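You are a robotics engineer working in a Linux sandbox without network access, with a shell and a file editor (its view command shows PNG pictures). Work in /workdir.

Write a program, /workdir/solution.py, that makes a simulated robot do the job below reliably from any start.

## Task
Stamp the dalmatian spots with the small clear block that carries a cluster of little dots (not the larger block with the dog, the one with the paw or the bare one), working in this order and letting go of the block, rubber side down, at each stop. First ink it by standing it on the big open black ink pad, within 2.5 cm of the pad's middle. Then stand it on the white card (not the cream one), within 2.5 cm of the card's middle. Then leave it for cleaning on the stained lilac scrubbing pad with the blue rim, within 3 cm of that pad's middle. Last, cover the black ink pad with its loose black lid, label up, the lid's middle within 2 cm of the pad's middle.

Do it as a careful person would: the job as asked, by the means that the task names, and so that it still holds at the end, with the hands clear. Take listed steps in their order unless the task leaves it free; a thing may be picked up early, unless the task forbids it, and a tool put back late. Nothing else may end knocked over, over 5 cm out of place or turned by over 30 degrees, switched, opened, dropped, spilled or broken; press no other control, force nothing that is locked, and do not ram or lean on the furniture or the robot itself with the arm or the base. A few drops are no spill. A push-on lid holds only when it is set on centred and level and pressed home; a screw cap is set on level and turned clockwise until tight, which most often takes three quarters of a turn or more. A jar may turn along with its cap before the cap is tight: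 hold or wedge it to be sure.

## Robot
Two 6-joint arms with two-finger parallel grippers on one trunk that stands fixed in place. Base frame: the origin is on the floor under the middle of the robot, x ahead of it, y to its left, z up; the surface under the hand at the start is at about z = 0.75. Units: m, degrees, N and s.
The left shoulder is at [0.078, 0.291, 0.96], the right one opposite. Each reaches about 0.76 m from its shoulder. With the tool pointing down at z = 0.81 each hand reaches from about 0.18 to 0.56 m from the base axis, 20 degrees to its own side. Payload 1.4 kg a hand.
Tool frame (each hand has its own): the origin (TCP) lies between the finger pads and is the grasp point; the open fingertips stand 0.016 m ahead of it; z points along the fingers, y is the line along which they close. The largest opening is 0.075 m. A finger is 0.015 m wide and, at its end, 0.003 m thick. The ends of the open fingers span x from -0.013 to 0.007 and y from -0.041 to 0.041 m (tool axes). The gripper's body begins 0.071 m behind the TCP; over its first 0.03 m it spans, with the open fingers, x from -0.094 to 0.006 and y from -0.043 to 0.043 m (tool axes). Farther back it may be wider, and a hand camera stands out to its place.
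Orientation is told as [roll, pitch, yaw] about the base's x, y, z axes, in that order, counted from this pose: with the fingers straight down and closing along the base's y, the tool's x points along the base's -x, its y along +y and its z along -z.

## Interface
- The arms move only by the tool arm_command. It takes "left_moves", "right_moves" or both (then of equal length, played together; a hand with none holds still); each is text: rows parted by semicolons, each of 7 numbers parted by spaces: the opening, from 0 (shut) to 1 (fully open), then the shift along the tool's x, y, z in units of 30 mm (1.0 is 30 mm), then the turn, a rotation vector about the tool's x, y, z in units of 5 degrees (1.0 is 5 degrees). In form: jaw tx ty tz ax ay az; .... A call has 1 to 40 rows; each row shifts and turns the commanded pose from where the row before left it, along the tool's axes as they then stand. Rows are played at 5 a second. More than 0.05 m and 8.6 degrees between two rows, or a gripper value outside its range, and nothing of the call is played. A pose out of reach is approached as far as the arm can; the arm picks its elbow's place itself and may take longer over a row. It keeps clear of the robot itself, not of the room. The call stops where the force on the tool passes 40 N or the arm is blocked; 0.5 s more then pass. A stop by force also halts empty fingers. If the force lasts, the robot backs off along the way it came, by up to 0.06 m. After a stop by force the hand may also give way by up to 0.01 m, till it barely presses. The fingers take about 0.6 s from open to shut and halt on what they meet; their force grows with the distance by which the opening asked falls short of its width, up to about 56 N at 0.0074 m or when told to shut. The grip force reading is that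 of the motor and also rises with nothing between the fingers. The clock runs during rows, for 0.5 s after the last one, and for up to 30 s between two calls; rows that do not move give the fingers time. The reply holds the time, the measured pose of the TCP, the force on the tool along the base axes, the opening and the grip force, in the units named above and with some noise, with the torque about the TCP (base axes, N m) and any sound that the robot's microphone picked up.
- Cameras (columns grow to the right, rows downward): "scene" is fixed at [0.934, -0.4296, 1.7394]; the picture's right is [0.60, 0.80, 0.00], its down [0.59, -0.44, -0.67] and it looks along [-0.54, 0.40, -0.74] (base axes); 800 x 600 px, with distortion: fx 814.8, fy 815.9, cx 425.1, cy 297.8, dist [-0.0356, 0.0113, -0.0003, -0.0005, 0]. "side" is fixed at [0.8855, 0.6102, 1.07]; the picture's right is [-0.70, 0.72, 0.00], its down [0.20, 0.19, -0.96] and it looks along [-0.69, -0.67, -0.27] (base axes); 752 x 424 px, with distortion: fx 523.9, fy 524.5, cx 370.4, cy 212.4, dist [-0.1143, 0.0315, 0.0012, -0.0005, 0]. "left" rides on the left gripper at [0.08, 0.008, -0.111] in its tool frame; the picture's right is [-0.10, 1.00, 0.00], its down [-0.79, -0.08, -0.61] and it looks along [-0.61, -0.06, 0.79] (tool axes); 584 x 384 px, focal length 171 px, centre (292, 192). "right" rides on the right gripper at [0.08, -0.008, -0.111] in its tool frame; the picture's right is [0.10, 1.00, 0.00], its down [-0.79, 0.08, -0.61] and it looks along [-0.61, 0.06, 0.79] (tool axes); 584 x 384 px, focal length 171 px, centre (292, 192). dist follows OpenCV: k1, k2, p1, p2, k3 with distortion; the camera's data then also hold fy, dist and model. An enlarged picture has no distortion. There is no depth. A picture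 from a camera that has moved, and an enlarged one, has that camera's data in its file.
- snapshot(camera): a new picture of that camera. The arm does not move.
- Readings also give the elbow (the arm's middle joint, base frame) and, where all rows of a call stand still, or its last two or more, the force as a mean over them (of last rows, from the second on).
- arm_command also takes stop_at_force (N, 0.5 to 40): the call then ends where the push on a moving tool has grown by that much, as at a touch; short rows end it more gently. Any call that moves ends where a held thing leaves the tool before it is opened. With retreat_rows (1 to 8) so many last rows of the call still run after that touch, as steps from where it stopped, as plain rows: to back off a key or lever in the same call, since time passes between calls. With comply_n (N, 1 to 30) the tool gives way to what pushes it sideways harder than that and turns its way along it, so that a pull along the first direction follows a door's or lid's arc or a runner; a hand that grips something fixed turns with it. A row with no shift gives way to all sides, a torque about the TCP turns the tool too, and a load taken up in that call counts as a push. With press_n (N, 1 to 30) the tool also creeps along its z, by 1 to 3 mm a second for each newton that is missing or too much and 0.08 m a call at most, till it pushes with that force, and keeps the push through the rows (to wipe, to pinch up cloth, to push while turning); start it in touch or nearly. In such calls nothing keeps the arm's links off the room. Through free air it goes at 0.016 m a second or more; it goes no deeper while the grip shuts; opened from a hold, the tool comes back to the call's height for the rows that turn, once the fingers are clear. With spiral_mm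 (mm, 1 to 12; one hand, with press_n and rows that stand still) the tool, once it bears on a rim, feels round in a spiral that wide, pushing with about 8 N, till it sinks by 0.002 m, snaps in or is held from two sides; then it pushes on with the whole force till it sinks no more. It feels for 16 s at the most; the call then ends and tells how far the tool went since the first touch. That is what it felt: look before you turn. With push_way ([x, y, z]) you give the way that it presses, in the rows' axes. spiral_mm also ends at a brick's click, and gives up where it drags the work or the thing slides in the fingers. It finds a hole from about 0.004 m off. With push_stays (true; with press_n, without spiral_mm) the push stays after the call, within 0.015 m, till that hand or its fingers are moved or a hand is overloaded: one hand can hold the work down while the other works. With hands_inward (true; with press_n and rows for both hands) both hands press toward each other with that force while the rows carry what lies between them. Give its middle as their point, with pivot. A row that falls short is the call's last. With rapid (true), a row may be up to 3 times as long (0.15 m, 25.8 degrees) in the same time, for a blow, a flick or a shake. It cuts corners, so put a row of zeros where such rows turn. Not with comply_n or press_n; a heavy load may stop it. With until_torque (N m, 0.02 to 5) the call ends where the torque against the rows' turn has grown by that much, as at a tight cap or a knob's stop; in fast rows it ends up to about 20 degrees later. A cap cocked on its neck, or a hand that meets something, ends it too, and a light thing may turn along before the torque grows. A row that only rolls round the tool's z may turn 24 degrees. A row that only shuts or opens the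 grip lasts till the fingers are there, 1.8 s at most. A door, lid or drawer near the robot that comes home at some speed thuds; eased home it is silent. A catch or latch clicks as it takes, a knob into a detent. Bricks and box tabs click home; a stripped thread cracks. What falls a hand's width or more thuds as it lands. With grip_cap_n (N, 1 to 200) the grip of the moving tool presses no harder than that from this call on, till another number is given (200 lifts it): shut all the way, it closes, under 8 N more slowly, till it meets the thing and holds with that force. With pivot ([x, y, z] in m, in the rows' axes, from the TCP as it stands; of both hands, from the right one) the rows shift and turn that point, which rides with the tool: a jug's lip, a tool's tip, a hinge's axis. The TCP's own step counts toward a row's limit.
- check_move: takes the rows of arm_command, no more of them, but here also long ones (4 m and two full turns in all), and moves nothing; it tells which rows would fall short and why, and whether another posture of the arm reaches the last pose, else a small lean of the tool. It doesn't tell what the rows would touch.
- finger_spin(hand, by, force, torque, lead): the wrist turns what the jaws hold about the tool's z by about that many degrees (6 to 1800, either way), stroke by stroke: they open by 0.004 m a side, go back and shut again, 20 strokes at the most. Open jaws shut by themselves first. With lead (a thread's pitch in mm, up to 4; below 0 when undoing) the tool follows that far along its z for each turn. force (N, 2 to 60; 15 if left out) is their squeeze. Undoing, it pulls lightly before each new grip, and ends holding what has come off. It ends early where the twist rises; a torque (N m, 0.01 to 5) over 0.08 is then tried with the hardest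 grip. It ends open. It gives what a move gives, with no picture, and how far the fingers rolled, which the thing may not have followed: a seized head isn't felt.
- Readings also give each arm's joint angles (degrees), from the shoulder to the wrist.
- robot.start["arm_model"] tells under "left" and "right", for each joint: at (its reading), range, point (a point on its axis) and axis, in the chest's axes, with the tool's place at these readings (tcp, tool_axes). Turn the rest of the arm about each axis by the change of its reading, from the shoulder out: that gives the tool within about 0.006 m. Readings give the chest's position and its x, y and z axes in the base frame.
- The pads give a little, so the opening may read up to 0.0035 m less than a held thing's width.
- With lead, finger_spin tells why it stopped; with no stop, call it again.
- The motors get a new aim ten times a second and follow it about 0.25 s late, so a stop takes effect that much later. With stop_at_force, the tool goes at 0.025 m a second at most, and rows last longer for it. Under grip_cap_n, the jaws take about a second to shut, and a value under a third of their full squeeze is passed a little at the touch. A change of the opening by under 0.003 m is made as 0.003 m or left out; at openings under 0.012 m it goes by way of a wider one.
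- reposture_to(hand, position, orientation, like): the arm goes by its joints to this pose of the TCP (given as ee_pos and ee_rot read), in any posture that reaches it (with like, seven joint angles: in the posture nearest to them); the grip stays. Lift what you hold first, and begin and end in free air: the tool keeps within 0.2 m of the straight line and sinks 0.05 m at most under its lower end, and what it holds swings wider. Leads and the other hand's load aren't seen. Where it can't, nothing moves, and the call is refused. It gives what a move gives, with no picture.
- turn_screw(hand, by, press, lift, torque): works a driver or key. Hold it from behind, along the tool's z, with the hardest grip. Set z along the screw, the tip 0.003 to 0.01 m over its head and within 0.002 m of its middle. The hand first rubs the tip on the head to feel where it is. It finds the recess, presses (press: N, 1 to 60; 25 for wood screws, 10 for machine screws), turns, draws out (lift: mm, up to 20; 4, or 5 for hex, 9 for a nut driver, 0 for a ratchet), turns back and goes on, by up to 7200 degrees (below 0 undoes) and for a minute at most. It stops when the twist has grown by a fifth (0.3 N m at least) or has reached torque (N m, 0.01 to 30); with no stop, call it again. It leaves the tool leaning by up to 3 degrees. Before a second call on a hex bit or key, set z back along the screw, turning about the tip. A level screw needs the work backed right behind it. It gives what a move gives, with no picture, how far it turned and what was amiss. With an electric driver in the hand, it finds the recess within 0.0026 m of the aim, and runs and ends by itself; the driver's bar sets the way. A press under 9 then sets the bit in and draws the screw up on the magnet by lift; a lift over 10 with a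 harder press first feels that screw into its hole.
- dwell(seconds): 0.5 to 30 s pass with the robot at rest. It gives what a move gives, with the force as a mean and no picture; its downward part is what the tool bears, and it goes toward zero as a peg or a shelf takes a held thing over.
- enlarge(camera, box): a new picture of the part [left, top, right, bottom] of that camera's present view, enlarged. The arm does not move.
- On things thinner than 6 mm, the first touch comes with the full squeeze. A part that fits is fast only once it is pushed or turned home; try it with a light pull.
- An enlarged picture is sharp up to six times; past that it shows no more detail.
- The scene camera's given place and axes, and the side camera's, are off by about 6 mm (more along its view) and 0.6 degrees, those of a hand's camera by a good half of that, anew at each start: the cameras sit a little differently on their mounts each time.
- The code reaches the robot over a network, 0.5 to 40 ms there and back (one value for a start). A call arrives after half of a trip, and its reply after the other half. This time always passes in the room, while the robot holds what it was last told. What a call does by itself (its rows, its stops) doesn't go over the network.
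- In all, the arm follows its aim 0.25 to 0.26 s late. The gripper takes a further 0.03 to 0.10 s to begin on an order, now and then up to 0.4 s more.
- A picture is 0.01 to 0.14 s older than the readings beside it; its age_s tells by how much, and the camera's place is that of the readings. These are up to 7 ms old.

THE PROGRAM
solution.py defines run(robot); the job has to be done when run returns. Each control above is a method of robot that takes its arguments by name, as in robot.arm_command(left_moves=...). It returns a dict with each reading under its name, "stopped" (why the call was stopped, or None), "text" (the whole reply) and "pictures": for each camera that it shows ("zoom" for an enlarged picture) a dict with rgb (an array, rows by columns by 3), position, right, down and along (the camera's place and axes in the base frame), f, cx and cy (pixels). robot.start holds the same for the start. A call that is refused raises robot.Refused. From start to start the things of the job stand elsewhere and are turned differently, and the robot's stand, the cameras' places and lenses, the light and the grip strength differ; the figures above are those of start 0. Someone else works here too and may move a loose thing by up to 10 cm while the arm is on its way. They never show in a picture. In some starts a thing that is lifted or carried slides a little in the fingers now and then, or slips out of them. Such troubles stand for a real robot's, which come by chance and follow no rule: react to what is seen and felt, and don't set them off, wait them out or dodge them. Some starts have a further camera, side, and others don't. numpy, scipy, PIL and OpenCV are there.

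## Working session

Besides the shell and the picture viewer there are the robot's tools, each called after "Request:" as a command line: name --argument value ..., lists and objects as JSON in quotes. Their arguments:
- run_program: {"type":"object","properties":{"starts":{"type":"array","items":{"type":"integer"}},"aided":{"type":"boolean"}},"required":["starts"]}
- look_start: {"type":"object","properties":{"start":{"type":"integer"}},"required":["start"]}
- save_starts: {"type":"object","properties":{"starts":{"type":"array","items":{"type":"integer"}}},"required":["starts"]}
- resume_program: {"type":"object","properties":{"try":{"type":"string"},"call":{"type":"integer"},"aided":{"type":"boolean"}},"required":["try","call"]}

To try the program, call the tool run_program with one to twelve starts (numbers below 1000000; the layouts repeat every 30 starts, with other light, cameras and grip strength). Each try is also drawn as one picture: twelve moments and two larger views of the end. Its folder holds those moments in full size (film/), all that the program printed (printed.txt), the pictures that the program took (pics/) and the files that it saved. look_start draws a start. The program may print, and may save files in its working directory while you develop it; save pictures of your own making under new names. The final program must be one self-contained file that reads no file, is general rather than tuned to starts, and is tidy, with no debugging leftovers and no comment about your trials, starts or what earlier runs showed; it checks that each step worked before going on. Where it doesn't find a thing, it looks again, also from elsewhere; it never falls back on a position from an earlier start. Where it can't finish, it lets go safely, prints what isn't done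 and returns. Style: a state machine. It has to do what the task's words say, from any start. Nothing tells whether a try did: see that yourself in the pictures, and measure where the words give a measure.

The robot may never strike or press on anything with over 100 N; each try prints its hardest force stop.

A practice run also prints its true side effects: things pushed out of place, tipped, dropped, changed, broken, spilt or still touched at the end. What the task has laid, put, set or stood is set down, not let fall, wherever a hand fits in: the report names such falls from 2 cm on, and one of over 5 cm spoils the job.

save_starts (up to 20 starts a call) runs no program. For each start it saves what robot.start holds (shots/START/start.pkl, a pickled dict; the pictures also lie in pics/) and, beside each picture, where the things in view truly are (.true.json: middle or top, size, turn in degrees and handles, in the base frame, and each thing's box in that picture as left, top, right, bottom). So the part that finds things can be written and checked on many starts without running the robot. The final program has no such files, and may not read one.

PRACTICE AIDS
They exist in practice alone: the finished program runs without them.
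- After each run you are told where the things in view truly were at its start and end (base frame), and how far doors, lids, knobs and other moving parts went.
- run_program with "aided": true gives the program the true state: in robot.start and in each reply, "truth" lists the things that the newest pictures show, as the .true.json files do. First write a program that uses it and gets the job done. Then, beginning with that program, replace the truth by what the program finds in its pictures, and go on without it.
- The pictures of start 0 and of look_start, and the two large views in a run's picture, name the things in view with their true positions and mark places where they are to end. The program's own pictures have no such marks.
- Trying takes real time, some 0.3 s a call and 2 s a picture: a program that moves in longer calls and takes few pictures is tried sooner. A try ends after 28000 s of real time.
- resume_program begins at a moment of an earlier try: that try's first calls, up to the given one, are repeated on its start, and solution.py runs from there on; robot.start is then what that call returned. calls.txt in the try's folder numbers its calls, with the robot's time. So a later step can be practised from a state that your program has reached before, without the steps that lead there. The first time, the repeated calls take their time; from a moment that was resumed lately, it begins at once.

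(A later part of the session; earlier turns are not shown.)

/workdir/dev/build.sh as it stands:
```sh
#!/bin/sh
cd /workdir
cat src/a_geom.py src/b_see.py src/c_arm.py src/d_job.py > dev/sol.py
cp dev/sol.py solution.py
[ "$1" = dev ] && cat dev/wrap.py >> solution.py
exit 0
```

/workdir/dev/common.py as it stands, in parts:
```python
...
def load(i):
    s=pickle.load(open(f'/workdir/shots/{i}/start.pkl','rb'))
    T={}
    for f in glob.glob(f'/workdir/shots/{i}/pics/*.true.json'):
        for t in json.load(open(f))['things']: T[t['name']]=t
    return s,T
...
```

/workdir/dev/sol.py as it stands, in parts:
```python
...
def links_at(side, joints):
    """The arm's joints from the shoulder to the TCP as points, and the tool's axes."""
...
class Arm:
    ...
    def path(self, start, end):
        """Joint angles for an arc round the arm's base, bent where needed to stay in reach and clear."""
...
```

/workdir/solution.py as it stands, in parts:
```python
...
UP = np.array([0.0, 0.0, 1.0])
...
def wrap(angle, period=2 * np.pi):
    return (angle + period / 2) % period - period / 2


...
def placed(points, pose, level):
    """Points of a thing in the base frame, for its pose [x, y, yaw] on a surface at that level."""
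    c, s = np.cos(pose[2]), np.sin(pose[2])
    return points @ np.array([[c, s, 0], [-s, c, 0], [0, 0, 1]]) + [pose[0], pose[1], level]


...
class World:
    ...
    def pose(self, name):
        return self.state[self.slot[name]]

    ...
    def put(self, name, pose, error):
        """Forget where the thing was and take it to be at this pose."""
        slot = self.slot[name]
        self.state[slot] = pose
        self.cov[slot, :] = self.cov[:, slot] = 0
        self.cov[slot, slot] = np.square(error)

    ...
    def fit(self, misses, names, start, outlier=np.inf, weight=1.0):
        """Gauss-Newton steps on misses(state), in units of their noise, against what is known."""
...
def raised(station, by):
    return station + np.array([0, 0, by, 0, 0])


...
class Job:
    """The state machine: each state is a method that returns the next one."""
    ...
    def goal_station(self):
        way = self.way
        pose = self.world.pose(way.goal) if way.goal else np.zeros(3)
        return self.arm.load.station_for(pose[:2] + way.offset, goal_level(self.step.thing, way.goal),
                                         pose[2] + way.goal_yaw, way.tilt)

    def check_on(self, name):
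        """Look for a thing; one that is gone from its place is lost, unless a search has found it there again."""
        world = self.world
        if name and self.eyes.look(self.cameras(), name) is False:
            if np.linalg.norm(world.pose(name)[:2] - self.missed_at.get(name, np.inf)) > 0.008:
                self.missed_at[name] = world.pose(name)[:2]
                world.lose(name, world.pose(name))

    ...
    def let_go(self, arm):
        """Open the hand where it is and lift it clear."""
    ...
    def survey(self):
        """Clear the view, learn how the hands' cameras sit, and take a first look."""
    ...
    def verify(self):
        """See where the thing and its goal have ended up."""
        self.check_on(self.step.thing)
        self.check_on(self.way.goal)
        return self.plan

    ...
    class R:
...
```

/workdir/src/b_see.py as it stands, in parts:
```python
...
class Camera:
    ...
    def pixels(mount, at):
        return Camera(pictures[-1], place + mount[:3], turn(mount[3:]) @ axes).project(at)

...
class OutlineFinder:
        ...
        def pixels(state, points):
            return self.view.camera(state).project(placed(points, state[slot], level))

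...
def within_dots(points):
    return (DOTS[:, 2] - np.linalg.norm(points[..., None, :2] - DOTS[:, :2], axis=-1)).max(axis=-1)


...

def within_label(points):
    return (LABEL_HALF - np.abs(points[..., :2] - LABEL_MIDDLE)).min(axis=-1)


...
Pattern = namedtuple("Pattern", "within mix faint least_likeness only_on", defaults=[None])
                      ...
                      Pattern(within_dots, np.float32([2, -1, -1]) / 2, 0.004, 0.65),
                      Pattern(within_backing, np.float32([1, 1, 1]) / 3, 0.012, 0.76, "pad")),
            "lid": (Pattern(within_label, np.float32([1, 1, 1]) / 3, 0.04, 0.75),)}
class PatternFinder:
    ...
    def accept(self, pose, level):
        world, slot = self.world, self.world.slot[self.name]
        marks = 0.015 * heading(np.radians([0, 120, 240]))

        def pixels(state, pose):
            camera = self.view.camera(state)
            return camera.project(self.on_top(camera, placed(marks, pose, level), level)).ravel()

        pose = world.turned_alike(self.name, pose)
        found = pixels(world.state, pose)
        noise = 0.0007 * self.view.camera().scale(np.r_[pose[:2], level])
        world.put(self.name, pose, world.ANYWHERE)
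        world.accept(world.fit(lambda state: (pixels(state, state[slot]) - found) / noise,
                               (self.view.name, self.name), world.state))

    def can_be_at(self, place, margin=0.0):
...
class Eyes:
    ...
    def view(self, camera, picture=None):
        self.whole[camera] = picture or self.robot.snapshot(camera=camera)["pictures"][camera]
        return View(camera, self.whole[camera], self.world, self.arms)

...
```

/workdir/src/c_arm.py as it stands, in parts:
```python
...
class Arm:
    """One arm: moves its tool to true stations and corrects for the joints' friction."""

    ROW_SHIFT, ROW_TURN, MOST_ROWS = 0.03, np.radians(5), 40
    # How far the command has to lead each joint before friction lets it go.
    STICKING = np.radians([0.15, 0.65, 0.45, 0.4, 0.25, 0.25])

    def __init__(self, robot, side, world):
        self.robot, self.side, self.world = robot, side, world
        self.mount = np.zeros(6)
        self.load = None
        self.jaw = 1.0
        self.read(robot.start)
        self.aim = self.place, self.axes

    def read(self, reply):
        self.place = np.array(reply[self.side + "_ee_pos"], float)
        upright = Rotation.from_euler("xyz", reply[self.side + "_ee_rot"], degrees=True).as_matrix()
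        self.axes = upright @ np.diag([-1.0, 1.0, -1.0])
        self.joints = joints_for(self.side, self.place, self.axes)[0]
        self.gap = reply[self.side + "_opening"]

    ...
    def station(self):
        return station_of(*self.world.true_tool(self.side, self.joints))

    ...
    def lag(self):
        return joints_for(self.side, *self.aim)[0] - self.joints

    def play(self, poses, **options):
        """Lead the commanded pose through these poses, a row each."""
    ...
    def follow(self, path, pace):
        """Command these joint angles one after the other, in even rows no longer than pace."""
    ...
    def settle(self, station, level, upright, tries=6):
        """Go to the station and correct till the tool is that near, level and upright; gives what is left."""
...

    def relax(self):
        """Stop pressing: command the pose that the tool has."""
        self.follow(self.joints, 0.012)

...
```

Request:
run_program --starts '[5]' --aided true

```text
start 5: the program ran to its end; ended at 102 s after 58 calls; force stops 0; side effects: none; picture: runs/010_start5/film.png
truly, at the start (base frame, m): small acrylic block middle [0.576, -0.078, 0.762], turned 47.0 degrees; black ink pad middle [0.534, -0.177, 0.757], turned 89.0 degrees; white card scrap middle [0.633, 0.06, 0.75], its own corners [[0.591, 0.115, 0.75], [0.591, 0.007, 0.75], [0.675, 0.006, 0.75], [0.675, 0.114, 0.75]], 100% lying open; stamp scrubbing pad middle [0.414, 0.229, 0.757], turned -10.0 degrees; black ink pad lid middle [0.439, -0.109, 0.755], turned -90.0 degrees
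truly, at the end (base frame, m): small acrylic block middle [0.576, -0.078, 0.762], turned 47.0 degrees; black ink pad middle [0.534, -0.177, 0.757], turned 89.0 degrees; white card scrap middle [0.633, 0.06, 0.75], its own corners [[0.591, 0.115, 0.75], [0.591, 0.007, 0.75], [0.675, 0.006, 0.75], [0.675, 0.114, 0.75]], 100% lying open; stamp scrubbing pad middle [0.414, 0.229, 0.757], turned -10.0 degrees; black ink pad lid middle [0.439, -0.109, 0.755], turned -90.0 degrees; bowl stamp middle [0.694, -0.365, 0.756], turned -90.0 degrees; stamp case lid middle [0.719, -0.365, 0.766], turned to -0.0 degrees (shut 0.0, open 178.0); stamp case middle [0.717, -0.365, 0.754], turned -90.0 degrees; bone stamp middle [0.74, -0.323, 0.756], turned -90.0 degrees; heart stamp middle [0.738, -0.405, 0.756], turned -90.0 degrees; mister pump head middle [0.7, -0.525, 0.861], slid to -0.0 (shut 0.0, open 0.005); stamp cleaner mister middle [0.7, -0.525, 0.799], turned -90.0 degrees; heat tool switch middle [0.633, -0.651, 0.806], slid to 0.0 (shut 0.0, open 0.014); heat tool middle [0.622, -0.65, 0.775], turned -90.0 degrees; stamping platform lid middle [0.596, 0.491, 0.764], turned to -0.3 degrees (shut 0.0, open 180.0); dog stamp middle [0.722, -0.052, 0.769], turned -90.0 degrees
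truly, parts that move: stamping platform lid turns from 0 (shut) to 180 (open) degrees: -0.3 at the start, -0.4 to -0.3 on the way, -0.3 at the end; stamp case lid turns from 0 (shut) to 178 (open) degrees: -0 at the start, -0 to -0 on the way, -0 at the end; mister pump head slides from 0 (shut) to 5 (open) mm: -0 at the start, -0 to -0 on the way, -0 at the end; heat tool switch slides from 0 (shut) to 14 (open) mm: 0 at the start, 0 to 0 on the way, 0 at the end
6 0.54 0.96 1.03 0.13 0.06] [-0.1, -0.3, 4.9] [0.04, -0.07, 0.02] [-13.5  -0.2  -6.2]
left 10 12 [-0.11  3.49  2.18  6.7   0.18  0.03] [0.37 0.68 1.1  0.94 0.05 0.14] [1.3, -0.7, 11.1] [-0.01, -0.01, 0.0] [-14.8   0.2  -7.8]
left 10 0 [ 0.13  0.28  0.16 -0.02  0.14  0.17] [ 0.24  0.4   0.95  0.96 -0.09 -0.03] [1.5, 0.1, 0.5] [-0.06, 0.04, -0.02] [-12.5  -0.8  -5. ]
left 40 0 [-0.04  0.04  0.03  0.04  0.11 -0.04] [ 0.28  0.37  0.91  0.92 -0.2   0.01] [3.5, 0.2, -1.7] [-0.03, 0.15, -0.03] [-12.   -0.7  -4.6]
left 40 4 [-0.11  1.15  0.57  0.84  0.16  0.04] [ 0.39  0.43  1.12  0.63 -0.3   0.02] [0.8, 0.2, 4.6] [-0.05, 0.08, 0.04] [-12.7  -0.3  -5.5]
left 40 8 [-0.17  2.27  1.37  1.49  0.46  0.03] [ 0.56  0.59  1.31  0.26 -0.64  0.08] [-0.6, -1.2, 10.6] [-0.09, 0.09, 0.0] [-13.2  -0.   -6.9]
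left 40 12 [-0.03  3.8   1.5   2.85  0.25  0.17] [ 0.6   0.43  2.14 -0.91 -0.66  0.05] [-1.4, -0.8, 14.8] [-0.02, 0.1, 0.0] [-14.   -0.   -7.6]
left 40 0 [-0.1   0.27  0.21 -0.34  0.39 -0.  ] [ 0.69  0.16  1.93 -0.57 -1.05  0.06] [-3.2, -0.7, 1.2] [0.05, -0.09, -0.02] [-12.9  -0.2  -5.3]
right 10 0 [ 0.07 -0.    0.01 -0.    0.01 -0.03] [-0.07  0.   -0.01  0.   -0.01  0.03] [1.0, -0.1, 0.1] [-0.05, -0.03, -0.06] [-0.  -2.  -1.2]
right 10 4 [ 0.07  1.07  0.58  0.77 -0.27  0.02] [-0.14  0.01  0.05  0.03  0.11 -0.03] [2.6, 0.0, 4.8] [0.02, 0.05, 0.0] [-0.6 -2.1 -1.6]
right 10 8 [-0.09  2.13  1.24  1.54 -0.22 -0.08] [-0.05  0.05  0.09  0.06  0.02 -0.04] [0.0, 0.7, 6.5] [0.01, -0.06, 0.06] [-1.1 -1.7 -2. ]
right 10 12 [-0.02  3.32  1.62  2.64 -0.44 -0.15] [-0.02 -0.04  0.39 -0.25  0.01 -0.02] [1.1, -0.7, 10.6] [0.06, -0.01, 0.03] [-1.6 -1.5 -2.4]
right 10 0 [-0.01  0.01  0.25 -0.05 -0.09 -0.01] [-0.01 -0.05  0.14 -0.19  0.1  -0.01] [-1.4, 0.0, -0.3] [0.04, -0.06, 0.0] [-0.  -1.3 -1.3]
right 40 0 [ 0.03 -0.    0.03 -0.03 -0.11  0.03] [-0.04 -0.05  0.11 -0.17  0.21 -0.04] [-2.0, 1.3, 1.0] [0.0, -0.04, -0.01] [ 0.1 -1.2 -1.3]
right 40 4 [-0.07  1.13  0.49  0.21 -0.04 -0.12] [ 0.04 -0.09  0.27 -0.18  0.09  0.03] [0.3, -0.5, 3.9] [-0.01, 0.09, 0.01] [-0.8 -0.9 -1.6]
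right 40 8 [-0.01  2.17  1.14  0.53 -0.31 -0.1 ] [ 0.05 -0.1   0.4  -0.31  0.09  0.04] [-0.6, -0.3, 8.4] [0.04, 0.07, 0.01] [-1.2 -0.8 -2. ]
right 40 12 [ 0.04  3.19  1.9   0.55 -0.42  0.  ] [ 0.   -0.06  0.42 -0.26  0.03 -0.09] [-1.8, 0.0, 13.4] [0.07, 0.05, 0.01] [-1.7 -1.3 -2.4]
right 40 0 [-0.09  0.12  0.03  0.15  0.04 -0.09] [ 0.1  -0.18  0.39 -0.41 -0.01 -0.  ] [-1.5, -0.6, 0.9] [-0.01, -0.01, 0.02] [-0.4 -0.8 -1.3]
```

```bash
cd /workdir; cat runs/010_start5/printed.txt | cut -c1-190; python - <<'E'
import sys,pickle; sys.path.insert(0,'/workdir/dev')
import numpy as np, sol as S
from scipy.spatial.transform import Rotation as R
rec=pickle.load(open('/workdir/runs/010_start5/rec.pkl','rb'));T=[];L=[]
for r in rec:
    P,X=S.links_at(r['side'],r['q']+1e-5*np.vstack([np.zeros(6),np.eye(6)]))
    J=np.vstack([(P[-1][1:]-P[-1][0]).T,R.from_matrix(X[1:]@X[0].T).as_rotvec().T])/1e-5
    T.append(-J.T@np.r_[r['F'],r['M']]);L.append(r['lag'])
T=np.array(T);L=np.array(L)
for j in range(6):
    k=(L[:,j]@T[:,j])/(L[:,j]@L[:,j]);print(j,round(k,1),np.std(T[:,j]-k*L[:,j]).round(3),np.std(T[:,j]).round(3))
print(np.c_[np.degrees(L[:,3]),T[:,3]].round(2).T)
E
```

```text
left 10 0 [-0.05 -0.01  0.02 -0.01  0.01 -0.05] [ 0.05  0.01 -0.02  0.01 -0.01  0.05] [1.2, -2.7, 0.3] [0.01, 0.0, 0.03] [-0.3  0.6 -3.9]
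left 10 4 [ 0.09  0.8   0.65 -0.25  0.04  0.01] [-0.04  0.42 -0.02  0.31  0.02  0.05] [0.4, -1.5, 2.8] [-0.01, 0.0, -0.01] [-2.6  1.8 -6.8]
left 10 8 [-0.07  2.4   1.09  0.18  0.26 -0.04] [ 0.03  0.43  0.16  0.11 -0.09  0.12] [2.1, -1.9, 7.8] [0.06, 0.09, 0.0] [-2.7  2.2 -7.6]
left 10 12 [0.09 3.61 1.72 0.14 0.12 0.13] [-0.06  0.44  0.33 -0.06  0.03  0.03] [2.2, -2.1, 10.9] [0.02, 0.17, 0.02] [-3.3  2.1 -8.3]
left 10 0 [-0.01  0.1   0.28 -0.37  0.1  -0.01] [-0.05  0.34  0.05  0.31 -0.07  0.04] [-0.7, 0.5, 0.8] [-0.08, -0.05, -0.03] [-3.   1.6 -6.5]
left 40 0 [-0.03  0.03 -0.01 -0.02 -0.01  0.07] [-0.02  0.31  0.06  0.33 -0.06 -0.03] [-0.2, -0.1, -0.4] [-0.01, 0.04, -0.01] [-2.9  1.8 -6.3]
left 40 4 [-0.06  1.15  0.53  0.15  0.09 -0.05] [ 0.05  0.36  0.16  0.17 -0.07  0.03] [3.6, -2.0, 4.0] [0.01, 0.08, -0.05] [-2.7  2.3 -7.1]
left 40 8 [-0.02  2.33  1.21  0.03  0.17  0.01] [ 0.06  0.44  0.22  0.13 -0.08  0.05] [-1.2, 1.2, 8.4] [-0.03, 0.05, 0.03] [-3.   2.7 -7.9]
left 40 12 [-0.06  3.51  1.87  0.1   0.24  0.08] [ 0.12  0.54  0.24  0.01 -0.08  0.01] [1.4, -1.3, 12.0] [0.07, 0.15, 0.02] [-2.7  3.  -8.7]
left 40 0 [ 0.02  0.28  0.05 -0.23  0.1  -0.08] [ 0.1   0.25  0.19  0.24 -0.18  0.09] [2.0, -0.4, 0.5] [0.05, 0.04, 0.02] [-2.7  2.5 -6.4]
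left 10 0 [-0.11  0.05 -0.03 -0.02  0.   -0.01] [ 0.11 -0.05  0.03  0.02 -0.    0.01] [2.0, -1.0, 2.0] [0.04, 0.01, 0.02] [-1.1  1.   4.2]
left 10 4 [ 0.05  1.19  0.64  2.65 -0.09  0.09] [ 0.05  0.01  0.2  -0.2   0.13 -0.04] [-0.5, -0.4, 3.7] [0.09, -0.12, -0.01] [-1.7  0.8  3.3]
left 10 8 [-0.2   1.96  0.87  3.62  0.06 -0.01] [0.26 0.54 0.96 1.03 0.13 0.06] [-0.1, -0.3, 4.9] [0.04, -0.07, 0.02] [-13.5  -0.2  -6.2]
left 10 12 [-0.11  3.49  2.18  6.7   0.18  0.03] [0.37 0.68 1.1  0.94 0.05 0.14] [1.3, -0.7, 11.1] [-0.01, -0.01, 0.0] [-14.8   0.2  -7.8]
left 10 0 [ 0.13  0.28  0.16 -0.02  0.14  0.17] [ 0.24  0.4   0.95  0.96 -0.09 -0.03] [1.5, 0.1, 0.5] [-0.06, 0.04, -0.02] [-12.5  -0.8  -5. ]
left 40 0 [-0.04  0.04  0.03  0.04  0.11 -0.04] [ 0.28  0.37  0.91  0.92 -0.2   0.01] [3.5, 0.2, -1.7] [-0.03, 0.15, -0.03] [-12.   -0.7  -4.6]
left 40 4 [-0.11  1.15  0.57  0.84  0.16  0.04] [ 0.39  0.43  1.12  0.63 -0.3   0.02] [0.8, 0.2, 4.6] [-0.05, 0.08, 0.04] [-12.7  -0.3  -5.5]
left 40 8 [-0.17  2.27  1.37  1.49  0.46  0.03] [ 0.56  0.59  1.31  0.26 -0.64  0.08] [-0.6, -1.2, 10.6] [-0.09, 0.09, 0.0] [-13.2  -0.   -6.9]
left 40 12 [-0.03  3.8   1.5   2.85  0.25  0.17] [ 0.6   0.43  2.14 -0.91 -0.66  0.05] [-1.4, -0.8, 14.8] [-0.02, 0.1, 0.0] [-14.   -0.   -7.6]
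left 40 0 [-0.1   0.27  0.21 -0.34  0.39 -0.  ] [ 0.69  0.16  1.93 -0.57 -1.05  0.06] [-3.2, -0.7, 1.2] [0.05, -0.09, -0.02] [-12.9  -0.2  -5.3]
right 10 0 [ 0.07 -0.    0.01 -0.    0.01 -0.03] [-0.07  0.   -0.01  0.   -0.01  0.03] [1.0, -0.1, 0.1] [-0.05, -0.03, -0.06] [-0.  -2.  -1.2]
right 10 4 [ 0.07  1.07  0.58  0.77 -0.27  0.02] [-0.14  0.01  0.05  0.03  0.11 -0.03] [2.6, 0.0, 4.8] [0.02, 0.05, 0.0] [-0.6 -2.1 -1.6]
right 10 8 [-0.09  2.13  1.24  1.54 -0.22 -0.08] [-0.05  0.05  0.09  0.06  0.02 -0.04] [0.0, 0.7, 6.5] [0.01, -0.06, 0.06] [-1.1 -1.7 -2. ]
right 10 12 [-0.02  3.32  1.62  2.64 -0.44 -0.15] [-0.02 -0.04  0.39 -0.25  0.01 -0.02] [1.1, -0.7, 10.6] [0.06, -0.01, 0.03] [-1.6 -1.5 -2.4]
right 10 0 [-0.01  0.01  0.25 -0.05 -0.09 -0.01] [-0.01 -0.05  0.14 -0.19  0.1  -0.01] [-1.4, 0.0, -0.3] [0.04, -0.06, 0.0] [-0.  -1.3 -1.3]
right 40 0 [ 0.03 -0.    0.03 -0.03 -0.11  0.03] [-0.04 -0.05  0.11 -0.17  0.21 -0.04] [-2.0, 1.3, 1.0] [0.0, -0.04, -0.01] [ 0.1 -1.2 -1.3]
right 40 4 [-0.07  1.13  0.49  0.21 -0.04 -0.12] [ 0.04 -0.09  0.27 -0.18  0.09  0.03] [0.3, -0.5, 3.9] [-0.01, 0.09, 0.01] [-0.8 -0.9 -1.6]
right 40 8 [-0.01  2.17  1.14  0.53 -0.31 -0.1 ] [ 0.05 -0.1   0.4  -0.31  0.09  0.04] [-0.6, -0.3, 8.4] [0.04, 0.07, 0.01] [-1.2 -0.8 -2. ]
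right 40 12 [ 0.04  3.19  1.9   0.55 -0.42  0.  ] [ 0.   -0.06  0.42 -0.26  0.03 -0.09] [-1.8, 0.0, 13.4] [0.07, 0.05, 0.01] [-1.7 -1.3 -2.4]
right 40 0 [-0.09  0.12  0.03  0.15  0.04 -0.09] [ 0.1  -0.18  0.39 -0.41 -0.01 -0.  ] [-1.5, -0.6, 0.9] [-0.01, -0.01, 0.02] [-0.4 -0.8 -1.3]
0 -58.6 0.252 0.256
1 82.8 0.437 1.883
2 95.7 0.691 1.224
3 12.7 0.367 0.442
4 18.7 0.098 0.117
5 5.7 0.042 0.043
[[-0.01 -0.25  0.18  0.14 -0.37 -0.02  0.15  0.03  0.1  -0.23 -0.02  2.65
   3.62  6.7  -0.02  0.04  0.84  1.49  2.85 -0.34 -0.    0.77  1.54  2.64
  -0.05 -0.03  0.21  0.53  0.55  0.15]
 [ 0.64  0.31  0.58  0.59 -0.12 -0.05  0.92 -0.44  0.29  0.38  0.59  0.4
   0.51  1.31  0.33  0.45  0.54  0.73  1.02 -0.51  0.28  0.74  0.26  0.65
  -0.29 -0.43  0.13  0.08 -0.03 -0.31]]
```

```bash
cd /workdir; python - <<'E'
p='src/b_see.py';s=open(p).read()
s=s.replace('''def within_label(points):''','''def within_rings(points):
    """On the card, the dots show only their rims."""
    return 0.0004 - np.abs(within_dots(points) - 0.0003)


def within_label(points):''')
s=s.replace('''                      Pattern(within_backing,''','''                      Pattern(within_rings, np.float32([-1, -1, -1]) / 3, 0.01, 0.53, "card"),
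                      Pattern(within_backing,''')
s=s.replace('''        world.put(self.name, pose, world.ANYWHERE)
        world.accept(world.fit(lambda state: (pixels(state, state[slot]) - found) / noise,
                               (self.view.name, self.name), world.state))
''','''
        def fitted():
            return world.fit(lambda state: (pixels(state, state[slot]) - found) / noise,
                             (self.view.name, self.name), world.state)

        if self.name not in world.known or fitted().surprise > 12:
            world.put(self.name, pose, world.ANYWHERE)
        world.accept(fitted())
''')
open(p,'w').write(s)
p='src/c_arm.py';s=open(p).read()
s=s.replace('''    STICKING = np.radians([0.15, 0.65, 0.45, 0.4, 0.25, 0.25])
''','''    STICKING = np.radians([0.15, 0.65, 0.45, 0.4, 0.25, 0.25])
    STIFFNESS = np.array([80, 80, 80, 40, 10, 10])
''')
s=s.replace('''    def relax(self):''','''    def pressing_lead(self, force):
        """How far the command has to lead each joint for the tool to press straight down."""
        heights = links_at(self.side, self.joints + 1e-4 * np.eye(7, 6, -1))[0][-1][:, 2]
        return force * (heights[0] - heights[1:]) / 1e-4 / self.STIFFNESS

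    def press(self, force):
        self.follow(self.joints + self.pressing_lead(force), 0.008)

    def relax(self):''')
open(p,'w').write(s)
E
sh dev/build.sh; cat > dev/exp_lid.py <<'E'

np.set_printoptions(precision=1,suppress=True,linewidth=200)
MODE='spiral'
def run(robot):
    T={}
    class R:
        start=robot.start;Refused=robot.Refused
        def __getattr__(s,k):
            f=getattr(robot,k)
            def g(**kw):
                rep=f(**kw)
                if 'left_ee_pos' in rep: s.last=rep
                for t in rep.get('truth') or []: T[t['name']]=t
                return rep
            return g
    r=R();job=Job(r);job.survey();job.index=3;w=job.world
    def truth():
        job.eyes.view('scene');job.eyes.view(job.arm.side)
        a,b=T['black ink pad lid'],T['black ink pad']
        d=placed(np.r_[np.array(a['centre'][:2])-b['centre'][:2],0],(0,0,-np.radians(b['yaw'])),0)[:2]*1e3
        return f"lid-pad {d} yaw {wrap(a['yaw']-b['yaw'],180):.0f} z {a['centre'][2]} tilt {a.get('tilt')} pad {b['centre'][:2]} {b['yaw']}"
    for off in [(0,0),(3,0),(-3,0),(0,3),(0,-3),(3,3)]:
        job.laid.clear();job.tries.clear();state=job.plan
        while state!=job.set_down: state=state()
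        arm=job.arm
        def goal(h): return raised(job.goal_station(),h)+np.r_[placed(np.r_[off,0]*1e-3,(0,0,w.pose('pad')[2]),0),0,0]
        arm.settle(goal(.014),.003,.004);job.check_on('pad');arm.settle(goal(.008),.0012,.003)
        arm.settle(goal(0),.01,.01,tries=0);arm.press(3)
        print(off,'down',(arm.station()-goal(0))[:3]*1e3,truth())
        seat(job,r)
        print('   after',(arm.station()-goal(0))[:3]*1e3,truth())
        job.let_go(arm);print('   let go',truth(),'lag',np.degrees(arm.lag()));job.verify()
def seat(job,r):
    arm=job.arm
    try: arm.play([arm.aim]*3,press_n=4,spiral_mm=5,push_way=list(arm.axes.T@-UP))
    except Interrupted as e: print('  stop',e)
    arm.aim=arm.place,arm.axes
    print('  ',r.last['text'][:330].replace('\n',' '))
E
cat dev/exp_lid.py >> solution.py
```

```text
(no output)
```

Request:
run_program --starts '[5]' --aided true

```text
start 5: the program crashed; ended at 105 s after 90 calls; force stops 1, the hardest at 40 N; side effects: black pad was pushed out of place; pad lid is still touched; picture: runs/011_start5/film.png
truly, at the start (base frame, m): small acrylic block middle [0.576, -0.078, 0.762], turned 47.0 degrees; black ink pad middle [0.534, -0.177, 0.757], turned 89.0 degrees; white card scrap middle [0.633, 0.06, 0.75], its own corners [[0.591, 0.115, 0.75], [0.591, 0.007, 0.75], [0.675, 0.006, 0.75], [0.675, 0.114, 0.75]], 100% lying open; stamp scrubbing pad middle [0.414, 0.229, 0.757], turned -10.0 degrees; black ink pad lid middle [0.439, -0.109, 0.755], turned -90.0 degrees
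truly, at the end (base frame, m): small acrylic block middle [0.576, -0.078, 0.762], turned 47.0 degrees; black ink pad middle [0.481, -0.147, 0.757], turned 98.0 degrees; white card scrap middle [0.633, 0.06, 0.75], its own corners [[0.591, 0.115, 0.75], [0.591, 0.007, 0.75], [0.675, 0.006, 0.75], [0.675, 0.114, 0.75]], 100% lying open; stamp scrubbing pad middle [0.414, 0.229, 0.757], turned -10.0 degrees; black ink pad lid middle [0.478, -0.146, 0.765], turned 95.0 degrees; dog stamp middle [0.722, -0.052, 0.769], turned -90.0 degrees; large acrylic block middle [0.723, -0.053, 0.758], turned 90.0 degrees; bowl stamp middle [0.694, -0.365, 0.756], turned -90.0 degrees; bone stamp middle [0.74, -0.323, 0.756], turned -90.0 degrees; stamp case lid middle [0.719, -0.365, 0.766], turned to -0.0 degrees (shut 0.0, open 178.0); stamp case middle [0.717, -0.365, 0.754], turned -90.0 degrees; heart stamp middle [0.738, -0.405, 0.756], turned -90.0 degrees; stamping platform lid middle [0.595, 0.49, 0.764], turned to -0.3 degrees (shut 0.0, open 180.0); stamping platform middle [0.599, 0.49, 0.759], turned -90.0 degrees; woof word stamp middle [0.615, 0.485, 0.76], turned 90.0 degrees; long acrylic block middle [0.886, -0.16, 0.758], turned -96.0 degrees
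truly, parts that move: stamping platform lid turns from 0 (shut) to 180 (open) degrees: -0.3 at the start, -0.3 to -0.3 on the way, -0.3 at the end; stamp case lid turns from 0 (shut) to 178 (open) degrees: -0 at the start, -0 to -0 on the way, -0 at the end
(0, 0) down [ 0.9 -0.6  9.4] lid-pad [ 5.1 -2.9] yaw 0 z 0.768 tilt 3 pad [0.534, -0.177] 89.0
   t: 57.7 left_ee_pos: [0.302, 0.3495, 0.9758] left_ee_rot: [-0.3, -19.9, -24.7] left_force: [1.4, -0.1, 0.1] left_mean force: [1.5, 0.09, 0.33] left_moment: [0.03, -0.02, 0.02] left_opening: 0.0749 left_finger_force: 0.1 left_joint angles: [-13.9, -12.4, 0.0, 116.0, 60.8, 77.5, -36.9] left_elbow: [0.0239, 0.2909, 1.218] right_ee_
   after [0.1 0.5 8.2] lid-pad [ 6.1 -2.8] yaw 0 z 0.768 tilt 3 pad [0.534, -0.177] 88.0
   let go lid-pad [ 5.1 -0.6] yaw 1 z 0.765 tilt 3 pad [0.519, -0.177] 86.0 lag [-0.7 -3.1 -1.4  0.5  1.2 -0.4]
Traceback (most recent call last):
  File "solution.py", line 1572, in run
    while state!=job.set_down: state=state()
                                     ~~~~~^^
  File "solution.py", line 1430, in drag
    arm.settle(raised(start, 0.016), 0.004, 0.004)
    ~~~~~~~~~~^^^^^^^^^^^^^^^^^^^^^^^^^^^^^^^^^^^^
  File "solution.py", line 1031, in settle
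    self.move(station, 0.012)
    ~~~~~~~~~^^^^^^^^^^^^^^^^
  File "solution.py", line 1020, in move
    self.lead_through(path + (self.joints - path[0]) * np.linspace(1, 0, len(path))[:, None], pace)
    ~~~~~~~~~~~~~~~~~^^^^^^^^^^^^^^^^^^^^^^^^^^^^^^^^^^^^^^^^^^^^^^^^^^^^^^^^^^^^^^^^^^^^^^^^^^^^^^
  File "solution.py", line 1016, in lead_through
    self.follow(path + pull * self.STICKING + (1 - np.abs(pull)) * self.lag(), pace)
    ~~~~~~~~~~~^^^^^^^^^^^^^^^^^^^^^^^^^^^^^^^^^^^^^^^^^^^^^^^^^^^^^^^^^^^^^^^^^^^^^
  File "solution.py", line 1011, in follow
    self.play(list(zip(points[-1], frames)))
    ~~~~~~~~~^^^^^^^^^^^^^^^^^^^^^^^^^^^^^^^
  File "solution.py", line 999, in play
    raise Interrupted(reply["stopped"])
<run_path>.Interrupted: stopped in row 6 (right hand): the force on the tool passed its limit at 40 N (the readings are from after the stop); the commanded pose is now the measured one
```

```bash
cd /workdir; sed -n 36,92p runs/011_start5/calls.txt | cut -c1-110 | awk '{printf "%s\n", $0}' | grep -vE "snapshot|enlarge" | head -50
```

```text
36 38.1 s arm_command
37 39.4 s arm_command
38 40.5 s arm_command
41 57.7 s arm_command
44 58.9 s arm_command
45 60.6 s arm_command
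46 62.3 s arm_command
55 64.5 s arm_command
56 72.0 s arm_command
59 73.6 s arm_command
60 80.5 s arm_command
63 82.3 s arm_command
64 88.8 s arm_command
68 91.1 s arm_command
69 94.0 s arm_command
75 96.8 s arm_command
76 98.3 s arm_command
80 100.5 s arm_command
81 102.0 s arm_command
90 104.9 s arm_command
```

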